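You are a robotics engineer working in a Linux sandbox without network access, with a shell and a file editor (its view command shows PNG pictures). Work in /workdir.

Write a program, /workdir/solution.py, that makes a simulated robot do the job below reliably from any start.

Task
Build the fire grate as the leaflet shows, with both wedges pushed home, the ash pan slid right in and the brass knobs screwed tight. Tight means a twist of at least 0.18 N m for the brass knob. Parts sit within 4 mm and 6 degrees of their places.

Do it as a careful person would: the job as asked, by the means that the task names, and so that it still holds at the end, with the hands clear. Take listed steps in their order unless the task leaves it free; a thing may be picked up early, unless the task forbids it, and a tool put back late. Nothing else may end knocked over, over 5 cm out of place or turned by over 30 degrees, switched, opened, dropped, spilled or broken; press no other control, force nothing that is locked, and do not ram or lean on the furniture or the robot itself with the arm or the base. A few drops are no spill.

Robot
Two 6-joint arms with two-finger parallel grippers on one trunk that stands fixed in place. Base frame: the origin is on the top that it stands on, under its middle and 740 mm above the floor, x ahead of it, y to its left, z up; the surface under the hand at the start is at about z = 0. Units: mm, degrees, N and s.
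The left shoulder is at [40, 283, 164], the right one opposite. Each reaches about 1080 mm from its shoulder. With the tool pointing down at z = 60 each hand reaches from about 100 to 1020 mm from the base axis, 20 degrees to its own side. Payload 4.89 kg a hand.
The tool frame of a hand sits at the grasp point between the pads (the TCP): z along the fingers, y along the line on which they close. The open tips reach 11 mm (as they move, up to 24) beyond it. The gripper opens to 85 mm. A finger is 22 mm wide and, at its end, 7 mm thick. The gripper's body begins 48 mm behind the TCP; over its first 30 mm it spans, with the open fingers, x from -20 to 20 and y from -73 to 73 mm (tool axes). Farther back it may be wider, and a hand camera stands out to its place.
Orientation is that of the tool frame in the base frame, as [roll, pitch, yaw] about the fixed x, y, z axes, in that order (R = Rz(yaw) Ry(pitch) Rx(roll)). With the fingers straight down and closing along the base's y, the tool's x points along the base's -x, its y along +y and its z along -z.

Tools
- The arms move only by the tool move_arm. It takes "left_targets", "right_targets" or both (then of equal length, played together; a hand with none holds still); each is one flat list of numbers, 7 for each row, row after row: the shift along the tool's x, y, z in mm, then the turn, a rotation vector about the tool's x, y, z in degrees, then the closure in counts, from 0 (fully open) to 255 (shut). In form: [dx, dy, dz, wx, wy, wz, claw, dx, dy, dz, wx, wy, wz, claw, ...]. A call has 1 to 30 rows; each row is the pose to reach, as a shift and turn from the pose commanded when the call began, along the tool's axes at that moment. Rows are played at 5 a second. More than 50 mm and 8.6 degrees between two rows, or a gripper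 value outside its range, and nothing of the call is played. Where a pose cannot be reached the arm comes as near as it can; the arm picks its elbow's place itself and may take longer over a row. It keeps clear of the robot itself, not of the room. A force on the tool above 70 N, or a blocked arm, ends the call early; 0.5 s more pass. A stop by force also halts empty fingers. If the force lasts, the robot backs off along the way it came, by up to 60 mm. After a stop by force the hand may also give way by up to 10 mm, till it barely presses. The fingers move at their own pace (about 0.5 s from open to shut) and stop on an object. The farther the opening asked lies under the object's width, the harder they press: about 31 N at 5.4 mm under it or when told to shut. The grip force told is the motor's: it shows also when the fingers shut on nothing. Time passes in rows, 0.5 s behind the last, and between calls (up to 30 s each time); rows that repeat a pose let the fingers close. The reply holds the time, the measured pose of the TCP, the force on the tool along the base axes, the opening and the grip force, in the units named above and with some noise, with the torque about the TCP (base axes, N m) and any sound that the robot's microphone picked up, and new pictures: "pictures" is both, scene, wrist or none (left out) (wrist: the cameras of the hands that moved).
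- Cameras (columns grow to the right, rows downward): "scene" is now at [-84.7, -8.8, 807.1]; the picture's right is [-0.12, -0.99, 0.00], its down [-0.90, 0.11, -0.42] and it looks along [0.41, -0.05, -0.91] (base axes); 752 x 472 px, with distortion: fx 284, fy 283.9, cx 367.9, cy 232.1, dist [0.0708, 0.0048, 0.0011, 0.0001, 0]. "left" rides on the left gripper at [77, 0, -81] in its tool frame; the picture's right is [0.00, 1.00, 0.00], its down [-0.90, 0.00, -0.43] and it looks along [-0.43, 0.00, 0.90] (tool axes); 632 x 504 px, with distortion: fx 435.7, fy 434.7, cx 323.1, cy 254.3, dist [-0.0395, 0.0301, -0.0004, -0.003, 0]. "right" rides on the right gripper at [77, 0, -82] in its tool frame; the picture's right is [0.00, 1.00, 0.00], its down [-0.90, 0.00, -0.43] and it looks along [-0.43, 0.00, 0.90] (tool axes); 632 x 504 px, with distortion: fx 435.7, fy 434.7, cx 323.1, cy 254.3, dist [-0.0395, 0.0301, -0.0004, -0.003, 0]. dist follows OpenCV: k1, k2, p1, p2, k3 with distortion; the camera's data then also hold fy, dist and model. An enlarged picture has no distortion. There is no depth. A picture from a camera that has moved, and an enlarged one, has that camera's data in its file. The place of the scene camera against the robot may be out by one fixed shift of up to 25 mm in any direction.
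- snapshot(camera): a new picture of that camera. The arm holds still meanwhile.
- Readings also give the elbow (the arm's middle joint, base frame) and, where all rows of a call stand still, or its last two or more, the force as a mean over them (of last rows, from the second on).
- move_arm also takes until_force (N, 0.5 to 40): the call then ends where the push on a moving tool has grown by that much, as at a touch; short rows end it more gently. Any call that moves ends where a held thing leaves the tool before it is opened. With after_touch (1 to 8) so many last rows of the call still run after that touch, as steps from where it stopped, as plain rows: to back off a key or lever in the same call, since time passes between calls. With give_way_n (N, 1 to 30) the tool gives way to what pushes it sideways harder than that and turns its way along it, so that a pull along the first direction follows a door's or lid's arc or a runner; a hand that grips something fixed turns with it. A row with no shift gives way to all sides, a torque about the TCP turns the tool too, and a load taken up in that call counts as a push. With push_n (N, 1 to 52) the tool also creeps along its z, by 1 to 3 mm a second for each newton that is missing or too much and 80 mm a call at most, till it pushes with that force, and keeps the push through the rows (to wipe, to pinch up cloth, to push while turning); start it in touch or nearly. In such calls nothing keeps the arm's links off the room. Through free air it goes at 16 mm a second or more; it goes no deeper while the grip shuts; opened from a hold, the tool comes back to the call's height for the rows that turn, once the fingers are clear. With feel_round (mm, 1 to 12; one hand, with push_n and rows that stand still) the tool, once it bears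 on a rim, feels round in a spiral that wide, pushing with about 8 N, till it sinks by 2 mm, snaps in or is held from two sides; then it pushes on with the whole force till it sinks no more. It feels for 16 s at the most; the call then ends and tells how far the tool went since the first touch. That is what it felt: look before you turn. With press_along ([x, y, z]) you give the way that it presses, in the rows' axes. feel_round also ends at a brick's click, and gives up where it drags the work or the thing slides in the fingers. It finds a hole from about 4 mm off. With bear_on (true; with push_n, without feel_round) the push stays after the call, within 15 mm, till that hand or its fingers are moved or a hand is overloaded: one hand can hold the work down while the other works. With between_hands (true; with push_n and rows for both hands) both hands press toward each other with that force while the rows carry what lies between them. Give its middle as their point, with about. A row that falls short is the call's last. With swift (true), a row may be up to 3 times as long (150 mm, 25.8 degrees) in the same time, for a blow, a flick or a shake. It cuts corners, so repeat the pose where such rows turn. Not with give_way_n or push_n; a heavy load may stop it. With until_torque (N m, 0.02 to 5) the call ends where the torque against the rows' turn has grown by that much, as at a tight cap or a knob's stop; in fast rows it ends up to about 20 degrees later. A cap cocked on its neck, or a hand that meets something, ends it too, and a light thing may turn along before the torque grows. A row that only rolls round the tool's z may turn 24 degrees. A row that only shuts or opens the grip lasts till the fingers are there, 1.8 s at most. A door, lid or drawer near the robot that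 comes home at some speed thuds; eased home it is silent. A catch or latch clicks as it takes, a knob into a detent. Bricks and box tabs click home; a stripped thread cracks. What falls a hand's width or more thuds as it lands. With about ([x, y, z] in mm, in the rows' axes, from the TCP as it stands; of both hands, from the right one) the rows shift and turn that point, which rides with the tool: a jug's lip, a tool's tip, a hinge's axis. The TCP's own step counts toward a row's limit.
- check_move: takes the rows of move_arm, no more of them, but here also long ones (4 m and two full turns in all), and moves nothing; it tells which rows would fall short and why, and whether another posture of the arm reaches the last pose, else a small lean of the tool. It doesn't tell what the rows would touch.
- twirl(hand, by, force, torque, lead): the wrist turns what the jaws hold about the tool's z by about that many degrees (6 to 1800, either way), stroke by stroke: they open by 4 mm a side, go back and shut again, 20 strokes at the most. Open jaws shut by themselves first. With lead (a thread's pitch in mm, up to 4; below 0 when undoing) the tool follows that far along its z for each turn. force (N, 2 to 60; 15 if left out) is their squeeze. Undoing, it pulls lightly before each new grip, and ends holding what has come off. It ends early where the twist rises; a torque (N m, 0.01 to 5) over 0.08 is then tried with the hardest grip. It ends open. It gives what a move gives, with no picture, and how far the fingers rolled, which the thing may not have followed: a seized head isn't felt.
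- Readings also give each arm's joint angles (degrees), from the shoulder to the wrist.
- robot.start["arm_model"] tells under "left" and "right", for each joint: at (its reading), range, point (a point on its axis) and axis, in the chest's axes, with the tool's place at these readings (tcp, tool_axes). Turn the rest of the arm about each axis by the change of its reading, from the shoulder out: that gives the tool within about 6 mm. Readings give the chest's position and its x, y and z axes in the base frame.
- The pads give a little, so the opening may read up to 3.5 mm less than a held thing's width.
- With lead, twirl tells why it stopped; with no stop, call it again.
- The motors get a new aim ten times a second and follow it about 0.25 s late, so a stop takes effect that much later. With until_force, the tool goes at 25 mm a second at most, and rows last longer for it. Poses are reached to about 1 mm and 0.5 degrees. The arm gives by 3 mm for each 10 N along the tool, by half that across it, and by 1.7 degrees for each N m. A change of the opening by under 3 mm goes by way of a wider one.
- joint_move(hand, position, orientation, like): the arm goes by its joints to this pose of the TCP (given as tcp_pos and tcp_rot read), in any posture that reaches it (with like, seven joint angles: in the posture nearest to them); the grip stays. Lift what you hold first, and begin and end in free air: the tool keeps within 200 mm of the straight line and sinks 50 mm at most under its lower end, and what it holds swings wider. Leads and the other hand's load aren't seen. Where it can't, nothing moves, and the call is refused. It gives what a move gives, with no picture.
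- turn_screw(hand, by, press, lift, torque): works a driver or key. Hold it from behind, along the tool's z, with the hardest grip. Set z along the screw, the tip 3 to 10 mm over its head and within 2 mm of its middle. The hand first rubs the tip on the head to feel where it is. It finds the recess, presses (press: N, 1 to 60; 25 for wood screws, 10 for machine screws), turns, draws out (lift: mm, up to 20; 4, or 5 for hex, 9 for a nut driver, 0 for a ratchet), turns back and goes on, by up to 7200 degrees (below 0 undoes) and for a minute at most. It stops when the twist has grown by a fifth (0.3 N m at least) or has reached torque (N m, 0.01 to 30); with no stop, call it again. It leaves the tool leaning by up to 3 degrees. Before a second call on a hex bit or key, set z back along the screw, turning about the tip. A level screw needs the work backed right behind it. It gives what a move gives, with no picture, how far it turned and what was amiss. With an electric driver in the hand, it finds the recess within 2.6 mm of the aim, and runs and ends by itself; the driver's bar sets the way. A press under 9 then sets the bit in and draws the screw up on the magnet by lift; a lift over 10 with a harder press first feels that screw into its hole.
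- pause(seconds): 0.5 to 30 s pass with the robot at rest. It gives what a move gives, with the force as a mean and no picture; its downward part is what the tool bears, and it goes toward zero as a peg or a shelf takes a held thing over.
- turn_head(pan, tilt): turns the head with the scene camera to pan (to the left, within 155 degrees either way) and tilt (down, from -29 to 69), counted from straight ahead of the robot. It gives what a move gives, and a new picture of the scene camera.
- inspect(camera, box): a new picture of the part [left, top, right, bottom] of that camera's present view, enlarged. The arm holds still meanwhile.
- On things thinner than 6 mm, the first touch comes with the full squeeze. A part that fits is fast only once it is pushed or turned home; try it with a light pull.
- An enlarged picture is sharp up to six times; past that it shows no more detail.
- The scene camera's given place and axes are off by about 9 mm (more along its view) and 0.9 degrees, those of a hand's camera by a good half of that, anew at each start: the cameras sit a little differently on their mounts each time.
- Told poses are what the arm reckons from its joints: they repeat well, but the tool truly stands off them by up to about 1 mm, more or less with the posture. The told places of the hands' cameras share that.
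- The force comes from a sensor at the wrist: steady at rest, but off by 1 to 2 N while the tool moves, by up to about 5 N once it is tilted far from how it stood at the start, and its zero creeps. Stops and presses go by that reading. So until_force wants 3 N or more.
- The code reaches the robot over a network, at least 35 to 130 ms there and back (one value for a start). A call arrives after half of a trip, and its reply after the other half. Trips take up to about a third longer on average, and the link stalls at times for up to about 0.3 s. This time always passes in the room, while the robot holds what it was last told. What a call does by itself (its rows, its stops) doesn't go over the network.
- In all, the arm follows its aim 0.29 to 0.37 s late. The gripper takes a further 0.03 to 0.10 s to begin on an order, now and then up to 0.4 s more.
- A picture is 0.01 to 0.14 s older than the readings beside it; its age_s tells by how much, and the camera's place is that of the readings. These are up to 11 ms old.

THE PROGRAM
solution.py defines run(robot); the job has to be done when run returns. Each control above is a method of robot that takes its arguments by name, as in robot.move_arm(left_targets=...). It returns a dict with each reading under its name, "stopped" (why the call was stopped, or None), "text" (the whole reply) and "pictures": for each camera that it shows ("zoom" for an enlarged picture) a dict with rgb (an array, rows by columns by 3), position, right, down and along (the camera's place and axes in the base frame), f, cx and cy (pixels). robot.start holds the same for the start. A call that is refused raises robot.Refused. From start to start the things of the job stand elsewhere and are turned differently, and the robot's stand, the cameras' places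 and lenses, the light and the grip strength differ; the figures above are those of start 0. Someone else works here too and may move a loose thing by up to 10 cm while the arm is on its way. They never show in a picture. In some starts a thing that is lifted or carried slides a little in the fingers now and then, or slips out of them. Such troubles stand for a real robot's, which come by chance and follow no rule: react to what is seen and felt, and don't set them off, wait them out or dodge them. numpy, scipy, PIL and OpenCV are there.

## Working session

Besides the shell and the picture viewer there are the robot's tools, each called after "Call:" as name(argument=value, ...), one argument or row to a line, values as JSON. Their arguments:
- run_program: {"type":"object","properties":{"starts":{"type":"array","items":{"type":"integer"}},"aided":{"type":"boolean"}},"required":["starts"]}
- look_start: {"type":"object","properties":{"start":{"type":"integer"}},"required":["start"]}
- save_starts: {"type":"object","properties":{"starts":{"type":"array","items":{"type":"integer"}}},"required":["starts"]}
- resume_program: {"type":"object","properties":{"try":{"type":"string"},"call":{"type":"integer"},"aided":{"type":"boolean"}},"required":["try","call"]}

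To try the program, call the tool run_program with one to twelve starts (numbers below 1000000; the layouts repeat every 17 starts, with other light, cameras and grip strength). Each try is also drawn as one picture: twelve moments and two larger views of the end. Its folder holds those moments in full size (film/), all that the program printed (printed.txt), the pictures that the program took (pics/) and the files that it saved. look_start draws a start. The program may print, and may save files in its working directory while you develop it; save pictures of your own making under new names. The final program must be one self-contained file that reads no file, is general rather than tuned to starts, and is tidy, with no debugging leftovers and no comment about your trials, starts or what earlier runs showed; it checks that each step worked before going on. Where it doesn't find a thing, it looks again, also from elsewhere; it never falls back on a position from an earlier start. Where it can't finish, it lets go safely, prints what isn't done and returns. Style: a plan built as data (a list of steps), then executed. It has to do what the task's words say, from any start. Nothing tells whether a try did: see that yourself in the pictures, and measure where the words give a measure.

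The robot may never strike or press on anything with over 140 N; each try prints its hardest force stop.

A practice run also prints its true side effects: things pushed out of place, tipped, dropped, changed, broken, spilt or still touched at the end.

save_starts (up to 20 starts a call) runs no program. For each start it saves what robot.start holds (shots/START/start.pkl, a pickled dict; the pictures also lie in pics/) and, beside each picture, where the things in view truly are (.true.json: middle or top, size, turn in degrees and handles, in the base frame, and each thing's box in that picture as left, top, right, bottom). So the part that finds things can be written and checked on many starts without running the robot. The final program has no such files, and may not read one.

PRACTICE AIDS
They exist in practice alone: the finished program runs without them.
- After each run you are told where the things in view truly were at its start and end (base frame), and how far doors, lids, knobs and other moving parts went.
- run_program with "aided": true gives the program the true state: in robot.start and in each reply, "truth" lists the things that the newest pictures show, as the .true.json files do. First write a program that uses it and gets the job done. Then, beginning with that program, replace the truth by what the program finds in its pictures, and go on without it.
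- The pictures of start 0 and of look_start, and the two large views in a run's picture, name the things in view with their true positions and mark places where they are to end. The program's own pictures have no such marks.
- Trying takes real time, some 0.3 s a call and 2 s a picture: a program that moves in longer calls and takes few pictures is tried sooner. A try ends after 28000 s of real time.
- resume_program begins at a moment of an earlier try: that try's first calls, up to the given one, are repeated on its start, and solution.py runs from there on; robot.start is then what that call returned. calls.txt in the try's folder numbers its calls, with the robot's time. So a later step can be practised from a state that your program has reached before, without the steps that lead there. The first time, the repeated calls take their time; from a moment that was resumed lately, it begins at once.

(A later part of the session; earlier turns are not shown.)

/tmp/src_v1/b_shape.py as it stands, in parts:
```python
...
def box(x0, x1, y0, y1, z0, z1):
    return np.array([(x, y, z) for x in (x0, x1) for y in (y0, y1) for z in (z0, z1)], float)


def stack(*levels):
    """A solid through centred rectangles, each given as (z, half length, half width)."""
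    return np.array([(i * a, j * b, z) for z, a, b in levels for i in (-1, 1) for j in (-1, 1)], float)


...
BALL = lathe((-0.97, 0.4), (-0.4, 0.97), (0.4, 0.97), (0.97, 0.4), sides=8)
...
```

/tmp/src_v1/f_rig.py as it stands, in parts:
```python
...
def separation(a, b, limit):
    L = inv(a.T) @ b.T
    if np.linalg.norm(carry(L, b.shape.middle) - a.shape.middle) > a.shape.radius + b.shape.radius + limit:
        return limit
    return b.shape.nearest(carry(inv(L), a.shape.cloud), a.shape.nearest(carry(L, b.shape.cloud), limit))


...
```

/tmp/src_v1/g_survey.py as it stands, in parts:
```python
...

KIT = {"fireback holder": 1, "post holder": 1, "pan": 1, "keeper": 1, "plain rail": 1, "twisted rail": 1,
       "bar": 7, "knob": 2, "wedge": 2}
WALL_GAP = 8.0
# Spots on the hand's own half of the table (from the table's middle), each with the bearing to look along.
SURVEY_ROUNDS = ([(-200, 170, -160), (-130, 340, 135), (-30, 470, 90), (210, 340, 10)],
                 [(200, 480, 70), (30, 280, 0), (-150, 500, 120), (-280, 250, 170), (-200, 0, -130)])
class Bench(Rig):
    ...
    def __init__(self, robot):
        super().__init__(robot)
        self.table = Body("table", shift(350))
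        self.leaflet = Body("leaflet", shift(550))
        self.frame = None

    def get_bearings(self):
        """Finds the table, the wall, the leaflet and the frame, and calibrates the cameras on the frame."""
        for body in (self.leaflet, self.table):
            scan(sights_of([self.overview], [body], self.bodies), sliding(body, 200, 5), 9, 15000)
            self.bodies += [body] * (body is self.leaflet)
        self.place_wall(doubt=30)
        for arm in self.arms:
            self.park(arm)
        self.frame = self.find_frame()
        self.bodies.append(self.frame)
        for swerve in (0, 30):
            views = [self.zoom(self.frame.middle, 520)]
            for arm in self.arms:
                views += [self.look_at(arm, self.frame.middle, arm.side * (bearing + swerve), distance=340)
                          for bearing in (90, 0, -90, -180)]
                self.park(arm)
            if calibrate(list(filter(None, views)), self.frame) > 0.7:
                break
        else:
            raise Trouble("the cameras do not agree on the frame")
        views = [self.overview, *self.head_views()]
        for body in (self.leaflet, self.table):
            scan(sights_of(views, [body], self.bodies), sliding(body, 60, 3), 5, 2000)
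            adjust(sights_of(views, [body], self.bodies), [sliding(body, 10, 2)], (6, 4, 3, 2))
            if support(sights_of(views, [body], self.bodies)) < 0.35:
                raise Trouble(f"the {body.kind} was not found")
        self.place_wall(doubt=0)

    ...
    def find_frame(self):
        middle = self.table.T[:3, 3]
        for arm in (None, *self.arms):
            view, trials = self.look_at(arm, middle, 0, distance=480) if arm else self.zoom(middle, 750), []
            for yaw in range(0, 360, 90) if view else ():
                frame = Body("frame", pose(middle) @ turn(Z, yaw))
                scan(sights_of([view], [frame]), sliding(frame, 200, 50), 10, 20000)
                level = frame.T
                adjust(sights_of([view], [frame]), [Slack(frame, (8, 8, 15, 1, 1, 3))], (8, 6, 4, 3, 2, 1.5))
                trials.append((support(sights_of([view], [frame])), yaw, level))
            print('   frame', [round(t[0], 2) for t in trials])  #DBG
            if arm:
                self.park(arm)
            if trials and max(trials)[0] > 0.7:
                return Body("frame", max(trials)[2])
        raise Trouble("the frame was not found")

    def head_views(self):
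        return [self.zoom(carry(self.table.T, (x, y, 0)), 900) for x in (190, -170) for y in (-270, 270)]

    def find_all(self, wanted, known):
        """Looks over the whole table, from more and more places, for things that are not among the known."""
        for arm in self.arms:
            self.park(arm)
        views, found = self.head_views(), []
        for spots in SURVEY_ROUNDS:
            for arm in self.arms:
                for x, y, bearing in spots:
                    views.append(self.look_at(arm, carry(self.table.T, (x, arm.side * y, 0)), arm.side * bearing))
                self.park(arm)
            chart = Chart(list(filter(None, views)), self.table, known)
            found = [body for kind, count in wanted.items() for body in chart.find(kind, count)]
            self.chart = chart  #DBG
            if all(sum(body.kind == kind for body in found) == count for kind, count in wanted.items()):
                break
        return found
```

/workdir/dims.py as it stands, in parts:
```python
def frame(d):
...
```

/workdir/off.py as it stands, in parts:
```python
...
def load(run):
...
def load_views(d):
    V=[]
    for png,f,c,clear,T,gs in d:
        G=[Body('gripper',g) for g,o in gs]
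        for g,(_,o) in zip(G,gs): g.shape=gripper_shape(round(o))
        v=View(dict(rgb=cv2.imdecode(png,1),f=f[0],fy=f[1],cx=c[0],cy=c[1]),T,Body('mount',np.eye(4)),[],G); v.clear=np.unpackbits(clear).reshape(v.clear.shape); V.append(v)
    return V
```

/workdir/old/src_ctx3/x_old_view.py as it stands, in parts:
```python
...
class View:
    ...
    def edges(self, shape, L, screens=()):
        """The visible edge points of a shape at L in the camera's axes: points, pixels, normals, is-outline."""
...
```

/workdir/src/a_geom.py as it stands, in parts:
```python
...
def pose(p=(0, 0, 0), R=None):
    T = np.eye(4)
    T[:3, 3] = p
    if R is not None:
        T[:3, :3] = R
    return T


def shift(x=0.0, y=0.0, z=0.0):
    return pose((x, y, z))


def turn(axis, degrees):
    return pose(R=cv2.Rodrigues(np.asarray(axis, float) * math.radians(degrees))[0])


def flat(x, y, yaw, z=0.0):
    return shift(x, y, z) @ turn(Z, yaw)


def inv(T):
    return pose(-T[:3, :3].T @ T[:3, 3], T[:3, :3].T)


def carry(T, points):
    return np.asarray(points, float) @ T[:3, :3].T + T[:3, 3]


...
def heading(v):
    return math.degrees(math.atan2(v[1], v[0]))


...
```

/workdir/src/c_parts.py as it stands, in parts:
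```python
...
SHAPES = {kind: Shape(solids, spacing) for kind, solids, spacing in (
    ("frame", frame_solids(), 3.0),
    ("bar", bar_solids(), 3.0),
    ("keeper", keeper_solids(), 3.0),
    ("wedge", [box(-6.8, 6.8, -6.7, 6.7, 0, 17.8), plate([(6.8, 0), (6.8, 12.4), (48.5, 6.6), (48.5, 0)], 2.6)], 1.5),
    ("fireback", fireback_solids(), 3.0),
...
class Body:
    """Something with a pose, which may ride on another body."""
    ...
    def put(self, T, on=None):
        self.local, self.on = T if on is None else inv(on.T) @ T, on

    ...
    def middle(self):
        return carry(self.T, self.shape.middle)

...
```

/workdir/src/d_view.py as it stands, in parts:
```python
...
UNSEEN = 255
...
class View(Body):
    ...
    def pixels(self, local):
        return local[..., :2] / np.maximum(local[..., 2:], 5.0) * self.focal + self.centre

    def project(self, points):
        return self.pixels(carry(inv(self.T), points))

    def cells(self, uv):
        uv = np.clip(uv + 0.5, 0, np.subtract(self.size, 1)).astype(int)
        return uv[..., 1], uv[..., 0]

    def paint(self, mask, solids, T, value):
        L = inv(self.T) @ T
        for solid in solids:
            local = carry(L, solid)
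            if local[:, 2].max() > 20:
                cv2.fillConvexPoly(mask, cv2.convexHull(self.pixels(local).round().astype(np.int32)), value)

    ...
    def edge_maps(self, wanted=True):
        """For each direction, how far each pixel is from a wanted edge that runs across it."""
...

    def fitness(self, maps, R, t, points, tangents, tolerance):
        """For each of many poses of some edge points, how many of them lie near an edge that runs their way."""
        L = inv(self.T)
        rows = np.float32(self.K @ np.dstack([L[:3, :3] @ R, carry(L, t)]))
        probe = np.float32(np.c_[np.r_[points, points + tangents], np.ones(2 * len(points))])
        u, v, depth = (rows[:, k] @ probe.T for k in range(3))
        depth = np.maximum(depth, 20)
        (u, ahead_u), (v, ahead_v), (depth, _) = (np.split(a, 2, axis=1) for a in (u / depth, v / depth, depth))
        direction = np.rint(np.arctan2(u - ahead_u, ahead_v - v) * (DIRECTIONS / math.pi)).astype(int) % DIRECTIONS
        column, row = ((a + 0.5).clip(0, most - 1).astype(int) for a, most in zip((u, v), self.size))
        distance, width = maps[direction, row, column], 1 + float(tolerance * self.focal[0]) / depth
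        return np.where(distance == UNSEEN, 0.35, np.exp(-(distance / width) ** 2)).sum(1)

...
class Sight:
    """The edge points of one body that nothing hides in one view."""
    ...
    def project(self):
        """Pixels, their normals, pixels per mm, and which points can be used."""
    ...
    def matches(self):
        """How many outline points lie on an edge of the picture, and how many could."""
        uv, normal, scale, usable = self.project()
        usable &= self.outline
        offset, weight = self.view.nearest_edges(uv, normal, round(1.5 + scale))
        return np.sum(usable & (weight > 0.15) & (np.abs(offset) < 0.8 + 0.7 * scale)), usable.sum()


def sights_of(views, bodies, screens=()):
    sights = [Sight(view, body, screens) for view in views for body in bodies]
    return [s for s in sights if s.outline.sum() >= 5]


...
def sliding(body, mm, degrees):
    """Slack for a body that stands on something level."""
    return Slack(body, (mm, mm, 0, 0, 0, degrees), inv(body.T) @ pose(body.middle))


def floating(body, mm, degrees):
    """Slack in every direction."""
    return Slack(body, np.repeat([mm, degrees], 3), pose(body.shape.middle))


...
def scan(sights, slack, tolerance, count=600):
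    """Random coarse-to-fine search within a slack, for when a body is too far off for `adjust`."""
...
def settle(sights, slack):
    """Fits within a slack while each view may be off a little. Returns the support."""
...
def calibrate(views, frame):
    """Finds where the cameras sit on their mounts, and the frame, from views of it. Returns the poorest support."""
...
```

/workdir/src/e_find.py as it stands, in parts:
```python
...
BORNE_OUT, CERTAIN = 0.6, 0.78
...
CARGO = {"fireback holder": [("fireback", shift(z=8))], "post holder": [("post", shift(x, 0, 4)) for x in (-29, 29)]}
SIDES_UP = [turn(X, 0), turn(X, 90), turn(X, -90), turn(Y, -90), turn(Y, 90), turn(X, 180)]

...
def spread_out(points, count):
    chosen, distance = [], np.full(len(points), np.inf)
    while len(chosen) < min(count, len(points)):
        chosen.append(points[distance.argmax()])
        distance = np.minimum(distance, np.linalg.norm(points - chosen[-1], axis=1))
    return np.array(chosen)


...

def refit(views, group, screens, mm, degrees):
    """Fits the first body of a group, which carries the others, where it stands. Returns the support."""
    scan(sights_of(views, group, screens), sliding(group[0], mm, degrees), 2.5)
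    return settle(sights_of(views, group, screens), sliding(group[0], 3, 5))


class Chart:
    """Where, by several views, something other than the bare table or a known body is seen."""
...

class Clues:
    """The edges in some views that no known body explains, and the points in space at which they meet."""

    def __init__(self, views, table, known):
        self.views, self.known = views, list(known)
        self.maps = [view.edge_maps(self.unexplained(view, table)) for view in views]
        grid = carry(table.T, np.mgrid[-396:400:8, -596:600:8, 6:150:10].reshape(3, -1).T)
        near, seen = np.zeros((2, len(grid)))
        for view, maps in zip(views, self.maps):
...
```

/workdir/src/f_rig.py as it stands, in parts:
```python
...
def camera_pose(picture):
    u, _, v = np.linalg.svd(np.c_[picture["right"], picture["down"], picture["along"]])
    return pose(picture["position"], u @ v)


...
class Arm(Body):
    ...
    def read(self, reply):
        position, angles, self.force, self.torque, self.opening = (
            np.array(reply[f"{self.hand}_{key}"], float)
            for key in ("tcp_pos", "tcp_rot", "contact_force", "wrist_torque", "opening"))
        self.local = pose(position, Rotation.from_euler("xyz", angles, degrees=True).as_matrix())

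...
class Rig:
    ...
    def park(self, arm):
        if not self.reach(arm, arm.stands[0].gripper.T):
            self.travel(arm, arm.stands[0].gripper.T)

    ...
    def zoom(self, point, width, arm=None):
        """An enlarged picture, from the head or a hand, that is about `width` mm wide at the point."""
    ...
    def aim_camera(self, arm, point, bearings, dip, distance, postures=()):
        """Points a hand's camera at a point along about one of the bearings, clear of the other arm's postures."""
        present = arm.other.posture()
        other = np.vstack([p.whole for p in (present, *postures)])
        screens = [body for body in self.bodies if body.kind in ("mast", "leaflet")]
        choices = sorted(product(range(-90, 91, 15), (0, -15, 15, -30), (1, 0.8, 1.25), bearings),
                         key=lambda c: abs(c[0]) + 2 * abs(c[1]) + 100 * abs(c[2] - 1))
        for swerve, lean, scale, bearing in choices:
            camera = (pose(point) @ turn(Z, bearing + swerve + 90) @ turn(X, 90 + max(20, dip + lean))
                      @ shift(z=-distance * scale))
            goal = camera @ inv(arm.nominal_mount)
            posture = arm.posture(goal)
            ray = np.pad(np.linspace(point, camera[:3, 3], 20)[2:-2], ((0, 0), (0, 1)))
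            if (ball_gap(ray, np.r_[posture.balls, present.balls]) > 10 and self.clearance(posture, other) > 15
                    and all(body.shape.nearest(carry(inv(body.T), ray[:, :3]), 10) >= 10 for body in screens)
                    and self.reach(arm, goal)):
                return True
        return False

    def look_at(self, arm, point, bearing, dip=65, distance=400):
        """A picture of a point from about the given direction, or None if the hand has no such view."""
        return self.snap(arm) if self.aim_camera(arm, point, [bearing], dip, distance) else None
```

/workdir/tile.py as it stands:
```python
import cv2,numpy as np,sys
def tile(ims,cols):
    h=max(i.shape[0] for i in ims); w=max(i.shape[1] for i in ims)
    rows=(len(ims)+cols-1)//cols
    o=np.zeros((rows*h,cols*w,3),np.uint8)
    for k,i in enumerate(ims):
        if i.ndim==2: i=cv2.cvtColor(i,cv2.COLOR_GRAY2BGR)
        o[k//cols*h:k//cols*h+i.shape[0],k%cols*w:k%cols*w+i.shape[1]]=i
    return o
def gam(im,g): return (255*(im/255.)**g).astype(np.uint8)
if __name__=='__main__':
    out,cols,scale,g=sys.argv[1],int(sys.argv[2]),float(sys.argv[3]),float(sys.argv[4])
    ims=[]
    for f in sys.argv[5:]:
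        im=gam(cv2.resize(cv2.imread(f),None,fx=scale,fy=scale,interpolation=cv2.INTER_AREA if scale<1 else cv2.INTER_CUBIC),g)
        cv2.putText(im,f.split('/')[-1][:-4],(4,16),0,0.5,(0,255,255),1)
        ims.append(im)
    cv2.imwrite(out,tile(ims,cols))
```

```bash
cd /workdir && python3 - <<'EOF'
p='/workdir/src/e_find.py'; s=open(p).read()
i=s.index("class Clues:")
s=s[:i]+'''def at_rest(part):
    """Tidies the measured pose of a part: the right way up if both ways are alike, and level if it nearly is."""
    T = part.T
    if T[2, 2] < 0 and part.kind in REVERSIBLE:
        T = T @ shift(z=2 * part.shape.middle[2]) @ turn(X, 180)
    if T[2, 2] > math.cos(2.5 / part.shape.radius) and abs(T[2, 3]) < 3:
        T = flat(*part.middle[:2], heading(T[:3, 0])) @ shift(*-part.shape.middle[:2])
    part.put(T)
    part.put(shift(z=max(0, -part.lowest)) @ T)
    return part


class Clues:
    """The edges in some views that no known body explains, and the points in space at which they meet."""

    def __init__(self, views, table, known):
        self.views, self.known = views, list(known)
        self.maps = [self.unexplained(view, table) for view in views]
        grid = carry(table.T, np.mgrid[-396:400:8, -596:600:8, 6:170:10].reshape(3, -1).T)
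        near, seen = np.zeros((2, len(grid)))
        for view, maps in zip(views, self.maps):
            local = carry(inv(view.T), grid)
            distance = maps.min(0)[view.cells(view.pixels(local))]
            seen += distance < UNSEEN
            near += (distance < UNSEEN) & (distance * local[:, 2] < 6 * view.focal[0])
        share = near / (seen + 1)
        self.points, self.weights = grid[share > 0.55], share[share > 0.55] ** 8

    def unexplained(self, view, table):
        """Edge maps of what is not known, in which what lies behind known bodies counts as unseen."""
        mask, covered = np.zeros((2, *view.clear.shape), np.uint8)
        view.paint(mask, [box(x, x + 99, y, y + 99, 0, 0) for x in range(-396, 396, 99) for y in range(-594, 594, 99)],
                   table.T, 1)
        for body in [*view.grippers, *(body for body in self.known if body.kind in SCREENS)]:
            view.paint(mask, body.shape.solids, body.T, 0)
        mask = cv2.erode(mask & view.clear, np.ones((9, 9)))
        for body in self.known:
            view.paint(covered, body.shape.solids, body.T, 1)
            sight = Sight(view, body, self.known, most=3000)
            ends = [view.pixels(carry(sight.L, sight.points + mm * sight.tangents)) for mm in (-2, 2)]
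            if len(sight.points):
                cv2.polylines(mask, np.stack(ends, 1).round().astype(np.int32), False, 0, 5)
        maps = view.edge_maps(mask > 0)
        return np.where((covered >= mask) & (maps > 3), UNSEEN, maps)

    def spots(self, count):
        """The places at which most is unexplained."""
        weights, found = self.weights.copy(), []
        centres = self.points[np.argsort(-weights)[:3000:6]]
        around = cdist(centres, self.points)
        while len(found) < count and weights.any():
            best = ((around < 40) @ weights).argmax()
            found.append(centres[best])
            weights[around[best] < 160] = 0
        return found

    def guess(self, shape, side_up, rng, count=12000):
        """The pose with about that side up in which a shape explains the clues best."""
        probe = cdist(spread_out(shape.points, 40), shape.points).argmin(1)
        points, tangents = shape.points[probe] - shape.middle, shape.tangents[probe]

        def merit(R, t, tolerance):
            t[:, 2] = np.maximum(t[:, 2], -(R[:, 2] @ points.T).min(1))
            return sum(view.fitness(maps, R, t, points, tangents, tolerance, unseen=0.22)
                       for view, maps in zip(self.views, self.maps))

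        tilts = rng.normal(size=(count, 2)) * rng.choice([2, 12, 25], (count, 1))
        R = Rotation.from_euler("xyz", np.c_[tilts, rng.uniform(0, 360, count)], degrees=True).as_matrix() @ side_up[:3, :3]
        t = rng.choice(self.points, count, p=self.weights / self.weights.sum())
        t -= np.einsum("nij,nj->ni", R, rng.choice(points, count))
        t[::2, 2] = 0
        scores = np.concatenate([merit(R[i:i + 1000], t[i:i + 1000], 8) for i in range(0, count, 1000)])
        for keep, tolerance in ((80, 7), (60, 6), (40, 5), (30, 4), (20, 3), (10, 2.5), (5, 2), (3, 2)):
            best = np.repeat(np.argsort(-scores)[:keep], 1200 // keep)
            steps = rng.normal(size=(keep, 1200 // keep, 6)) * tolerance * rng.uniform(0.2, 0.9, (keep, 1200 // keep, 1))
            steps[:, 0] = 0
            steps = steps.reshape(-1, 6) / np.r_[1, 1, 1, np.sqrt(shape.half @ shape.half - shape.half ** 2)]
            R, t = R[best] @ Rotation.from_rotvec(steps[:, 3:]).as_matrix(), t[best] + steps[:, :3]
            scores = merit(R, t, tolerance).reshape(keep, -1)
            scores = np.where(scores == scores.max(1, keepdims=True), scores, 0).ravel()
        return pose(t[scores.argmax()], R[scores.argmax()]) @ pose(-shape.middle)

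    def find(self, lost):
        """A part like the lost one, in any pose, or None."""
        rng, trials = np.random.default_rng(0), []
        for T in [lost.T] + [self.guess(lost.shape, side_up, rng) for side_up in SIDES_UP if len(self.points)]:
            body = Body(lost.kind, T)
            scan(sights_of(self.views, [body], self.known), floating(body, 3, 250 / body.shape.radius), 2)
            for _ in range(2):
                sights = sights_of(self.views, [body], self.known)
                share = settle(sights, floating(body, 3, 10))
            if (well_seen(sights) and body.lowest > -4 and share > BORNE_OUT
                    and all(separation(body, other, 0) > -4 for other in self.known)):
                trials.append((share * sum(s.outline.sum() for s in sights) ** 0.25, body))
        print('   hunt', lost.kind, len(self.points), [round(float(t[0]), 2) for t in trials], *[(t[1].middle, t[1].T[2, :3]) for t in sorted(trials, key=lambda t: -t[0])[:1]])  #DBG
        return at_rest(max(trials, key=lambda trial: trial[0])[1]) if trials else None
'''
s=s.replace('''SIDES_UP =''','''SCREENS = ("mast", "leaflet")
REVERSIBLE = ("keeper", "plain rail", "twisted rail")
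SIDES_UP =''')
s=s.replace('''def refit(views''','''def well_seen(sights):
    return sum(s.matches()[1] >= 12 for s in sights) >= 2


def refit(views''')
open(p,'w').write(s)
p='/workdir/src/d_view.py'; s=open(p).read()
s=s.replace("tangents, tolerance):\n        \"\"\"For each of many","tangents, tolerance, unseen=0.35):\n        \"\"\"For each of many").replace("np.where(distance == UNSEEN, 0.35,","np.where(distance == UNSEEN, unseen,")
open(p,'w').write(s)
p='/workdir/src/f_rig.py'; s=open(p).read()
s=s.replace('''body.kind in ("mast", "leaflet")]''','''body.kind in SCREENS]''')
open(p,'w').write(s)
EOF
cat > t40.py <<'EOF'
from off import *
run=sys.argv[1]
for n in map(int,sys.argv[2:]):
    d=pickle.load(open(f'runs/{run}/drop{n}.pkl','rb')); V=load_views(d['views']); B=[Body(k,T) for k,T in d['bodies']]; tab=Body('table',d['table'])
    t=time.time(); c=Clues(V,tab,B); t1=time.time(); b=c.find(Body(d['kind'],shift(300,0,100)))
    T=[x for x in d['truth'] if d['kind'].split()[0] in x['name']]
    print(n,d['kind'],len(V),'%.1f %.1f'%(t1-t,time.time()-t1),b and T and min(math.dist(x['centre'],b.middle) for x in T), [p.round() for p in c.spots(2)])
    if b:
        c=Clues(V,tab,B+[b])
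        for k in ('wedge','knob','post'): c.find(Body(k,shift(300,0,100)))
EOF
python3 t40.py 014_start12 0 1 2 3 4 5 6 7 8 9 | sed 's/array//g' | grep -v '\[\]$' | cut -c1-170
```

```text
   hunt wedge 2291 [3.64, 3.24, 3.69, 3.38, 3.68] (([376.74,  18.82,   5.25]), ([-0.1 , -0.99, -0.  ]))
0 wedge 5 0.6 1.3 0.6392696413609333 [([375.,  12.,  66.]), ([ 513., -275.,   36.])]
   hunt knob 2048 [2.75] (([ 437.73, -146.98,   17.62]), ([ 0.1 , -0.28,  0.96]))
   hunt knob 2229 [2.37, 2.52, 3.36] (([ 273.92, -179.99,   12.31]), ([ 0.37, -0.85,  0.38]))
1 knob 5 0.5 1.1 [] [([ 281., -173.,   16.]), ([360., -36.,  96.])]
   hunt knob 2167 [2.53, 1.99] (([ 451.42, -233.52,   15.74]), ([-0.08, -0.41,  0.91]))
   hunt post 2167 [2.58, 2.26] (([395.67, -92.96,  12.42]), ([ 0.07, -0.99, -0.09]))
   hunt post 2647 [4.63, 4.63, 4.63, 4.63, 3.27] (([243.93,  25.02,   9.27]), ([0.55, 0.83, 0.05]))
2 post 5 0.5 1.2 0.3919687911964679 [([255.,  19.,  16.]), ([ 265., -173.,   26.])]
   hunt wedge 2335 [2.6] (([324.24, -22.27,  31.51]), ([0.93, 0.13, 0.35]))
   hunt bar 3321 [4.44, 4.45, 3.41] (([284.99,  32.02,  38.93]), ([ 0.45, -0.83,  0.33]))
3 bar 5 0.5 1.3 1.351214732546675 [([295.,  11.,  26.]), ([445., 332.,  36.])]
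   hunt wedge 2756 [3.13, 3.07, 3.12, 2.91] (([201.93,  41.85,  11.84]), ([ 0.03, -0.98, -0.22]))
   hunt post 2756 [5.08, 5.11, 5.1, 5.1, 3.75] (([225.  ,  61.21,   9.98]), ([-0.99, -0.09,  0.1 ]))
   hunt plain rail 2708 [5.05, 5.12, 5.05, 3.84, 5.12] (([ 225.19, -231.28,   14.61]), ([-0.01,  0.01, -1.  ]))
4 plain rail 5 0.4 1.3 1.3538629992004596 [([ 257., -221.,   26.]), ([199.,  35.,  26.])]
   hunt wedge 2008 [2.85, 2.78] (([192.43,  44.42,   4.64]), ([-0.17, -0.63, -0.75]))
   hunt knob 2008 [1.83, 2.04] (([ 272.88, -178.14,   17.02]), ([-0.23,  0.34, -0.91]))
   hunt post 2008 [4.07, 4.1, 4.1, 4.09] (([223.11,  63.15,   9.93]), ([-0.07, -0.99,  0.09]))
   hunt bar 3483 [4.58, 4.57, 4.58] (([297.74, 337.43,  19.19]), ([-0., -0.,  1.]))
5 bar 5 0.4 1.2 0.626324357197007 [([453., 357.,  46.]), ([285., 387.,  16.])]
   hunt wedge 3185 [2.62] (([249.99,  79.47,   9.23]), ([-0.07,  0.72, -0.69]))
   hunt wedge 2188 [4.53, 4.54, 4.56, 3.22, 4.02] (([223.8 , 111.5 ,   9.37]), ([0.01, 0.03, 1.  ]))
6 wedge 5 0.5 1.2 0.9451666001825744 [([223.,  75.,  26.]), ([407.,  20.,  26.])]
   hunt wedge 2042 [3.35, 3.0, 3.2, 3.23, 3.16] (([237.63,  74.23,  17.3 ]), ([ 0.26, -0.94, -0.24]))
   hunt post 2042 [4.82, 4.84, 4.82, 4.83, 3.43] (([225.57,  62.01,  10.14]), ([-0.02, -0.99,  0.1 ]))
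   hunt keeper 3812 [4.49, 5.13, 3.56, 4.09] (([432.58,  31.56,  52.1 ]), ([ 0.34,  0.38, -0.86]))
7 keeper 5 0.6 1.6 2.9615264365363148 [([455.,   5.,  26.]), ([239.,  59.,  26.])]
   hunt wedge 2639 [3.13, 3.13, 3.19, 2.89, 3.13, 3.23] (([ 285.49, -142.3 ,   16.14]), ([ 0.02, -0.37, -0.93]))
   hunt post 2639 [4.84, 4.85, 4.84, 4.85, 3.39] (([224.48,  61.28,   9.66]), ([-0.02, -0.99,  0.1 ]))
8 knob 5 0.6 1.2 None [([423.,  36.,  46.]), ([231.,  67.,  26.])]
   hunt fireback 4154 [5.12, 5.16] (([357.03, 349.74,  16.98]), ([-0.16, -0.99, -0.01]))
9 fireback 5 0.5 1.4 0.6713809104999682 [([317., 356.,  36.]), ([597., 390.,  26.])]
```

```bash
cd /workdir && cat > t41.py <<'EOF'
from off import *
run=sys.argv[1]
def trials(self,kind):
    rng=np.random.default_rng(0); out=[]
    for T in [self.guess(SHAPES[kind], s, rng) for s in SIDES_UP]:
        body=Body(kind,T); g=body.middle
        scan(sights_of(self.views, [body], self.known), floating(body, 3, 250 / body.shape.radius), 2)
        for _ in range(2):
            sights = sights_of(self.views, [body], self.known); share = settle(sights, floating(body, 3, 10))
        n=sum(s.matches()[1] for s in sights)
        nov=sum(s.view.fitness(self.maps[self.views.index(s.view)],body.T[None,:3,:3],body.T[None,:3,3],s.points[s.outline],s.tangents[s.outline],2,0)[0] for s in sights)
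        out.append((share,nov/(n+4),n,well_seen(sights),body))
    return out
for n in map(int,sys.argv[2:]):
    d=pickle.load(open(f'runs/{run}/drop{n}.pkl','rb')); V=load_views(d['views']); B=[Body(k,T) for k,T in d['bodies']]; tab=Body('table',d['table'])
    for p in B:
        if p.kind=='post' and n>2 and p.T[2,2]<.5:
            B.remove(p); q=Clues(V,tab,B).find(p); B+=[q]*(q is not None); break
    c=Clues(V,tab,B); tr=trials(c,d['kind']); b=max(tr,key=lambda t:t[0])[-1]
    f=lambda tr:' '.join(dict.fromkeys('%.2f/%.2f/%d%s%s'%(t[0],t[1],t[2],'' if t[3] else '?',t[4].middle.round().astype(int) if n==8 else '') for t in sorted(tr,key=lambda t:-t[0])[:3]))
    print(n,d['kind'],'TRUE',f(tr))
    c=Clues(V,tab,B+[b])
    print('      false',*[k+' '+f(trials(c,k)) for k in ('wedge','knob','post') if n!=8],sep=' | ')
EOF
python3 t41.py 014_start12 0 1 2 3 4 5 6 7 8 9 | grep -v hunt
```

```text
0 wedge TRUE 0.78/0.87/497 0.78/0.87/498 0.77/0.87/498
      false | wedge 0.57/0.40/338 0.50/0.49/325 0.49/0.35/330 | knob 0.70/0.11/69 0.67/0.06/69 0.65/0.11/122 | post 0.67/0.40/465 0.59/0.39/427 0.58/0.36/394
1 knob TRUE 0.86/0.58/215 0.64/0.48/228 0.60/0.42/233
      false | wedge 0.74/0.26/83 0.61/0.18/126 0.50/0.30/272 | knob 0.82/0.13/72 0.75/0.24/102 0.71/0.23/80 | post 0.71/0.46/335 0.70/0.20/155 0.65/0.37/154
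2 post TRUE 0.88/0.86/768
      false | wedge 0.69/0.62/315 0.53/0.49/361 0.50/0.48/361 | knob 0.43/0.35/188 0.43/0.35/194 0.40/0.33/212 | post 0.59/0.52/413 0.58/0.47/435 0.57/0.47/455
3 bar TRUE 0.88/0.74/664 0.87/0.73/672
      false | wedge 0.66/0.53/370 0.65/0.57/362 0.51/0.46/359 | knob 0.69/0.08/114 0.68/0.06/111 0.67/0.00/96 | post 0.65/0.49/420 0.64/0.52/389 0.64/0.57/383
4 plain rail TRUE 0.92/0.60/877 0.92/0.60/915 0.91/0.59/911
      false | wedge 0.65/0.72/309 0.65/0.76/313 0.63/0.77/277 | knob 0.64/0.04/143 0.62/0.23/111 0.57/0.04/132 | post 0.88/0.82/296 0.88/0.83/296
5 bar TRUE 0.86/0.62/499 0.65/0.46/322 0.50/0.48/453
      false | wedge 0.64/0.62/347 0.57/0.63/337 0.51/0.38/518 | knob 0.38/0.35/214 0.37/0.36/120 0.36/0.33/190 | post 0.58/0.52/538 0.57/0.51/475 0.54/0.51/462
6 wedge TRUE 0.93/0.92/547 0.92/0.92/547
      false | wedge 0.67/0.64/282 0.49/0.42/274 0.47/0.41/316 | knob 0.39/0.24/154 0.35/0.20/104 0.35/0.22/155 | post 0.63/0.48/333 0.61/0.54/288 0.60/0.36/343
7 keeper TRUE 0.91/0.66/1189 0.79/0.64/1186
      false | wedge 0.70/0.65/501 0.68/0.65/472 0.67/0.65/471 | knob 0.55/0.42/174 0.53/0.45/172 0.53/0.46/175 | post 0.69/0.68/517 0.69/0.63/484 0.68/0.68/524
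8 knob TRUE 0.61/0.59/109[418  49  12] 0.58/0.56/102[417  50  11] 0.58/0.58/103[417  51  12]
      false
9 fireback TRUE 0.93/0.83/879 0.45/0.51/877
      false | wedge 0.51/0.52/434 0.49/0.45/331 0.46/0.52/354 | knob 0.51/0.36/59 0.47/0.42/56 0.44/0.41/35? | post 0.41/0.27/497 0.40/0.28/555 0.40/0.34/505
```

```bash
cd /workdir && python3 - <<'EOF'
p='/workdir/src/e_find.py'; s=open(p).read()
i=s.index("    def find(self, lost):")
s=s[:i]+'''    def freshness(self, sights):
        """The share of a body's outline that lies on unexplained edges."""
        hits = sum(s.view.fitness(self.maps[self.views.index(s.view)], s.body.T[None, :3, :3], s.body.T[None, :3, 3],
                                  s.points[s.outline], s.tangents[s.outline], 2, unseen=0)[0] for s in sights)
        return hits / (sum(s.matches()[1] for s in sights) + 4)

    def find(self, lost):
        """A part like the lost one, in any pose in which something bears it, or None."""
        rng, trials = np.random.default_rng(0), []
        for T in [lost.T] + [self.guess(lost.shape, side_up, rng) for side_up in SIDES_UP if len(self.points)]:
            body = Body(lost.kind, T)
            scan(sights_of(self.views, [body], self.known), floating(body, 3, 250 / body.shape.radius), 2)
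            for _ in range(3):
                sights = sights_of(self.views, [body], self.known)
                share = settle(sights, floating(body, 3, 10))
            bonus = 0.2 * (body.kind == "knob" and sum(map(looks_brassy, sights)) >= 2)
            share, fresh = share + bonus, self.freshness(sights) + bonus / 2
            rest = min(body.lowest, *(separation(body, other, 9) for other in self.known))
            if well_seen(sights) and share > 0.71 and fresh > 0.48 and -4 < rest < 4:
                trials.append((share + fresh, body))
        print('   hunt', lost.kind, [round(float(t[0]), 2) for t in trials], *[x for t in sorted(trials, key=lambda t: -t[0])[:1] for x in (t[1].middle, t[1].T[2, :3])])  #DBG
        return at_rest(max(trials, key=lambda trial: trial[0])[1]) if trials else None
'''
s=s.replace('''def at_rest(part):''','''def looks_brassy(sight):
    red, _, blue = np.moveaxis(sight.view.image, 2, 0)
    warmth = np.log(red / blue)
    spots = sight.view.cells(sight.view.project(sight.body.middle + 8 * BALL))
    return np.median(warmth[spots]) > np.median(warmth[::4, ::4]) + 0.15


def at_rest(part):''')
open(p,'w').write(s)

p='/workdir/src/g_survey.py'; s=open(p).read()
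s=s.replace('''        self.frame = None

''','''        self.frame = Body("frame", shift(350))
        self.lost = []
        self.searches = 0

    def parts(self, kind=None):
        return [body for body in self.bodies if body.kind in PARTS and kind in (None, body.kind)]

    # The first look round

    def survey(self):
        self.get_bearings()
        views = self.head_views()
        for spots in SURVEY_ROUNDS:
            views += self.hand_views(spots)
            chart = Chart(views, self.table, self.bodies)
            found = [body for kind, count in LAID_OUT.items() for body in chart.find(kind, count)]
            missing = Counter(PARTS) - Counter(body.kind for body in found)
            if not missing:
                break
        for body in found:
            body.put(body.T @ turn(Z, 180 * (body.kind == "fireback" and body.T[0, 1] < 0)))
        self.bodies += found
        self.lost = [Body(kind, self.table.T) for kind in missing.elements()]
        self.search_table(views)

''')
s=s.replace('''        self.frame = self.find_frame()
        self.bodies.append(self.frame)
        for swerve in (0, 30):
            views = [self.zoom(self.frame.middle, 520)]
            for arm in self.arms:
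                views += [self.look_at(arm, self.frame.middle, arm.side * (bearing + swerve), distance=340)
                          for bearing in (90, 0, -90, -180)]
                self.park(arm)
            if calibrate(list(filter(None, views)), self.frame) > 0.7:
                break
''','''        self.bodies.append(self.frame)
        for swerve in (0, 30, -30):
            self.frame.local = self.find_frame()
            bearings = np.add((90, 0, -90, -180), swerve)
            left, right = (self.circle(arm, self.frame.middle, arm.side * bearings, 65) for arm in self.arms)
            views = [self.zoom(self.frame.middle, 520), *left, *right]
            if min(len(left), len(right)) > 1 and calibrate(views, self.frame) > 0.7:
                break
            self.head.local = camera_pose(self.robot.start["pictures"]["scene"])
            for arm in self.arms:
                arm.mount.local = arm.nominal_mount
''')
s=s.replace('''return Body("frame", max(trials)[2])''','''return max(trials)[2]''')
s=s.replace('''KIT = {"fireback holder": 1, "post holder": 1, "pan": 1, "keeper": 1, "plain rail": 1, "twisted rail": 1,
       "bar": 7, "knob": 2, "wedge": 2}
''','''ON_TABLE = {"pan": 1, "keeper": 1, "plain rail": 1, "twisted rail": 1, "bar": 7, "knob": 2, "wedge": 2}
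PARTS = {"fireback": 1, "post": 2, **ON_TABLE}
LAID_OUT = {"fireback holder": 1, "post holder": 1, **ON_TABLE}
''')
i=s.index("    def find_all(self")
s=s[:i]+'''    def hand_views(self, spots):
        views = []
        for arm in self.arms:
            views += [self.look_at(arm, carry(self.table.T, (x, arm.side * y, 0)), arm.side * bearing)
                      for x, y, bearing in spots]
            self.park(arm)
        return list(filter(None, views))

    def circle(self, arm, spot, bearings, dip):
        """A hand's pictures of one spot from several sides."""
        views = [self.look_at(arm, spot, bearing, dip, 340) for bearing in bearings]
        self.park(arm)
        return list(filter(None, views))

    # Looking again

    def lose(self, part):
        part.put(part.T)
        self.bodies.remove(part)
        self.lost.append(part)

    def has_moved(self, body, views):
        """Whether the views show that a body is not where it is thought to be."""
        double = Body(body.kind, body.T)
        sights = sights_of(views, [double], [other for other in self.bodies if other is not body])
        if not well_seen(sights):
            return False
        share = settle(sights, floating(double, 2, 3))
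        drift = np.abs(carry(double.T, body.shape.corners) - carry(body.T, body.shape.corners)).max()
        if share < 0.65 or drift > 3: print('   doubt', body.kind, body.middle.round(), round(share, 2), round(drift, 1))  #DBG
        return share < 0.55 or drift > 4.5

    def refind_frame(self, views):
        before = self.frame.local
        scan(sights_of(views, [self.frame], self.bodies), sliding(self.frame, 120, 45), 9, 20000)
        if refit(views, [self.frame], self.bodies, 5, 3) < BORNE_OUT:
            self.frame.local = before

    def search(self, views):
        """Checks the known things against the views, and looks in them for the lost ones."""
        if self.has_moved(self.frame, views):
            self.refind_frame(views)
        for part in self.parts():
            if part.on not in self.arms and self.has_moved(part, views):
                self.lose(part)
        self.dump('search', views)  #DBG
        for part in sorted(self.lost, key=lambda part: -part.shape.radius) * min(2, len(self.lost)):
            found = part in self.lost and Clues(views, self.table, self.bodies).find(part)
            if found:
                self.lost.remove(part)
                self.bodies.append(found)

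    def search_around(self, point):
        """Searches one spot, from other sides each time."""
        self.searches += 1
        spot, bearings = np.r_[point[:2], 30], np.arange(90, -200, -120) + 45 * self.searches % 120
        near, far = sorted(self.arms, key=lambda arm: -arm.side * spot[1])
        views = self.circle(near, spot, near.side * bearings, 60) + self.circle(far, spot, far.side * bearings[1:], 60)
        self.search([self.zoom(spot, 560), *views])

    def search_table(self, views):
        """Follows up what views of the whole table leave unexplained, until nothing is lost."""
        for spot in Clues(views, self.table, self.bodies).spots(6) if self.lost else ():
            if self.lost:
                self.search_around(spot)

    def take_stock(self, spot):
        """Looks at what lies around a spot, and farther afield while anything is lost."""
        self.search_around(spot)
        for part in list(self.lost):
            if part in self.lost and math.dist(part.middle[:2], spot[:2]) > 80:
                self.search_around(part.middle)
        if self.lost:
            self.search_table(self.head_views() + self.hand_views(sum(SURVEY_ROUNDS, [])))
'''
open(p,'w').write(s)
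EOF
python3 t40.py 014_start12 0 1 2 3 4 5 6 7 8 9 | sed 's/array//g' | grep -v '\[\]$' | cut -c1-150
```

```text
   hunt wedge [1.65, 1.65, 1.59, 1.65] [376.75  18.84   5.27] [-0.1  -0.99 -0.  ]
0 wedge 5 0.6 1.8 0.6366209018128306 [([375.,  12.,  66.]), ([ 513., -275.,   36.])]
   hunt knob [1.36, 1.39, 1.72] [ 273.89 -179.98   12.23] [ 0.4  -0.83  0.38]
1 knob 5 0.6 1.7 [] [([ 281., -173.,   16.]), ([360., -36.,  96.])]
   hunt post [1.74, 1.74, 1.74, 1.74] [243.93  25.02   9.27] [-0.55 -0.83  0.05]
2 post 5 0.6 1.8 0.39190957642624363 [([255.,  19.,  16.]), ([ 265., -173.,   26.])]
   hunt bar [1.55, 1.55, 1.35] [284.99  32.03  38.94] [ 0.45 -0.83  0.33]
3 bar 5 0.6 1.9 1.352058204901056 [([295.,  11.,  26.]), ([445., 332.,  36.])]
   hunt post [1.92, 1.91, 1.91, 1.91, 1.43] [224.85  61.3    9.76] [0.01 0.99 0.1 ]
   hunt plain rail [1.75, 1.76, 1.76, 1.75] [ 225.22 -231.35   14.74] [-0.02 -0.02  1.  ]
4 plain rail 5 0.5 1.9 1.3884268137100297 [([ 257., -221.,   26.]), ([199.,  35.,  26.])]
   hunt post [1.67, 1.65, 1.65, 1.67] [223.1   63.22   9.86] [0.07 0.99 0.09]
   hunt bar [1.79, 1.79, 1.79] [297.74 337.43  19.18] [-0. -0.  1.]
5 bar 5 0.5 1.9 0.6254924294649734 [([453., 357.,  46.]), ([285., 387.,  16.])]
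   hunt wedge [1.85, 1.85, 1.85, 1.7] [223.79 111.51   9.36] [0.01 0.03 1.  ]
6 wedge 5 0.7 1.8 0.9362030466400945 [([223.,  75.,  26.]), ([407.,  20.,  26.])]
   hunt post [1.85, 1.84, 1.85, 1.84] [225.57  62.01  10.13] [0.02 0.99 0.1 ]
   hunt keeper [1.35, 1.49] [431.84  32.2   52.34] [ 0.34  0.38 -0.86]
7 keeper 5 0.7 2.4 2.038843632136792 [([455.,   5.,  26.]), ([239.,  59.,  26.])]
   hunt post [1.82, 1.81, 1.82, 1.81] [224.46  61.3    9.6 ] [ 0.99 -0.02  0.1 ]
8 knob 5 0.7 1.8 None [([423.,  36.,  46.]), ([231.,  67.,  26.])]
   hunt fireback [1.76, 1.77] [357.04 350.05  16.96] [-0.16 -0.99 -0.01]
9 fireback 5 0.5 1.9 0.8140354896378073 [([317., 356.,  36.]), ([597., 390.,  26.])]
```

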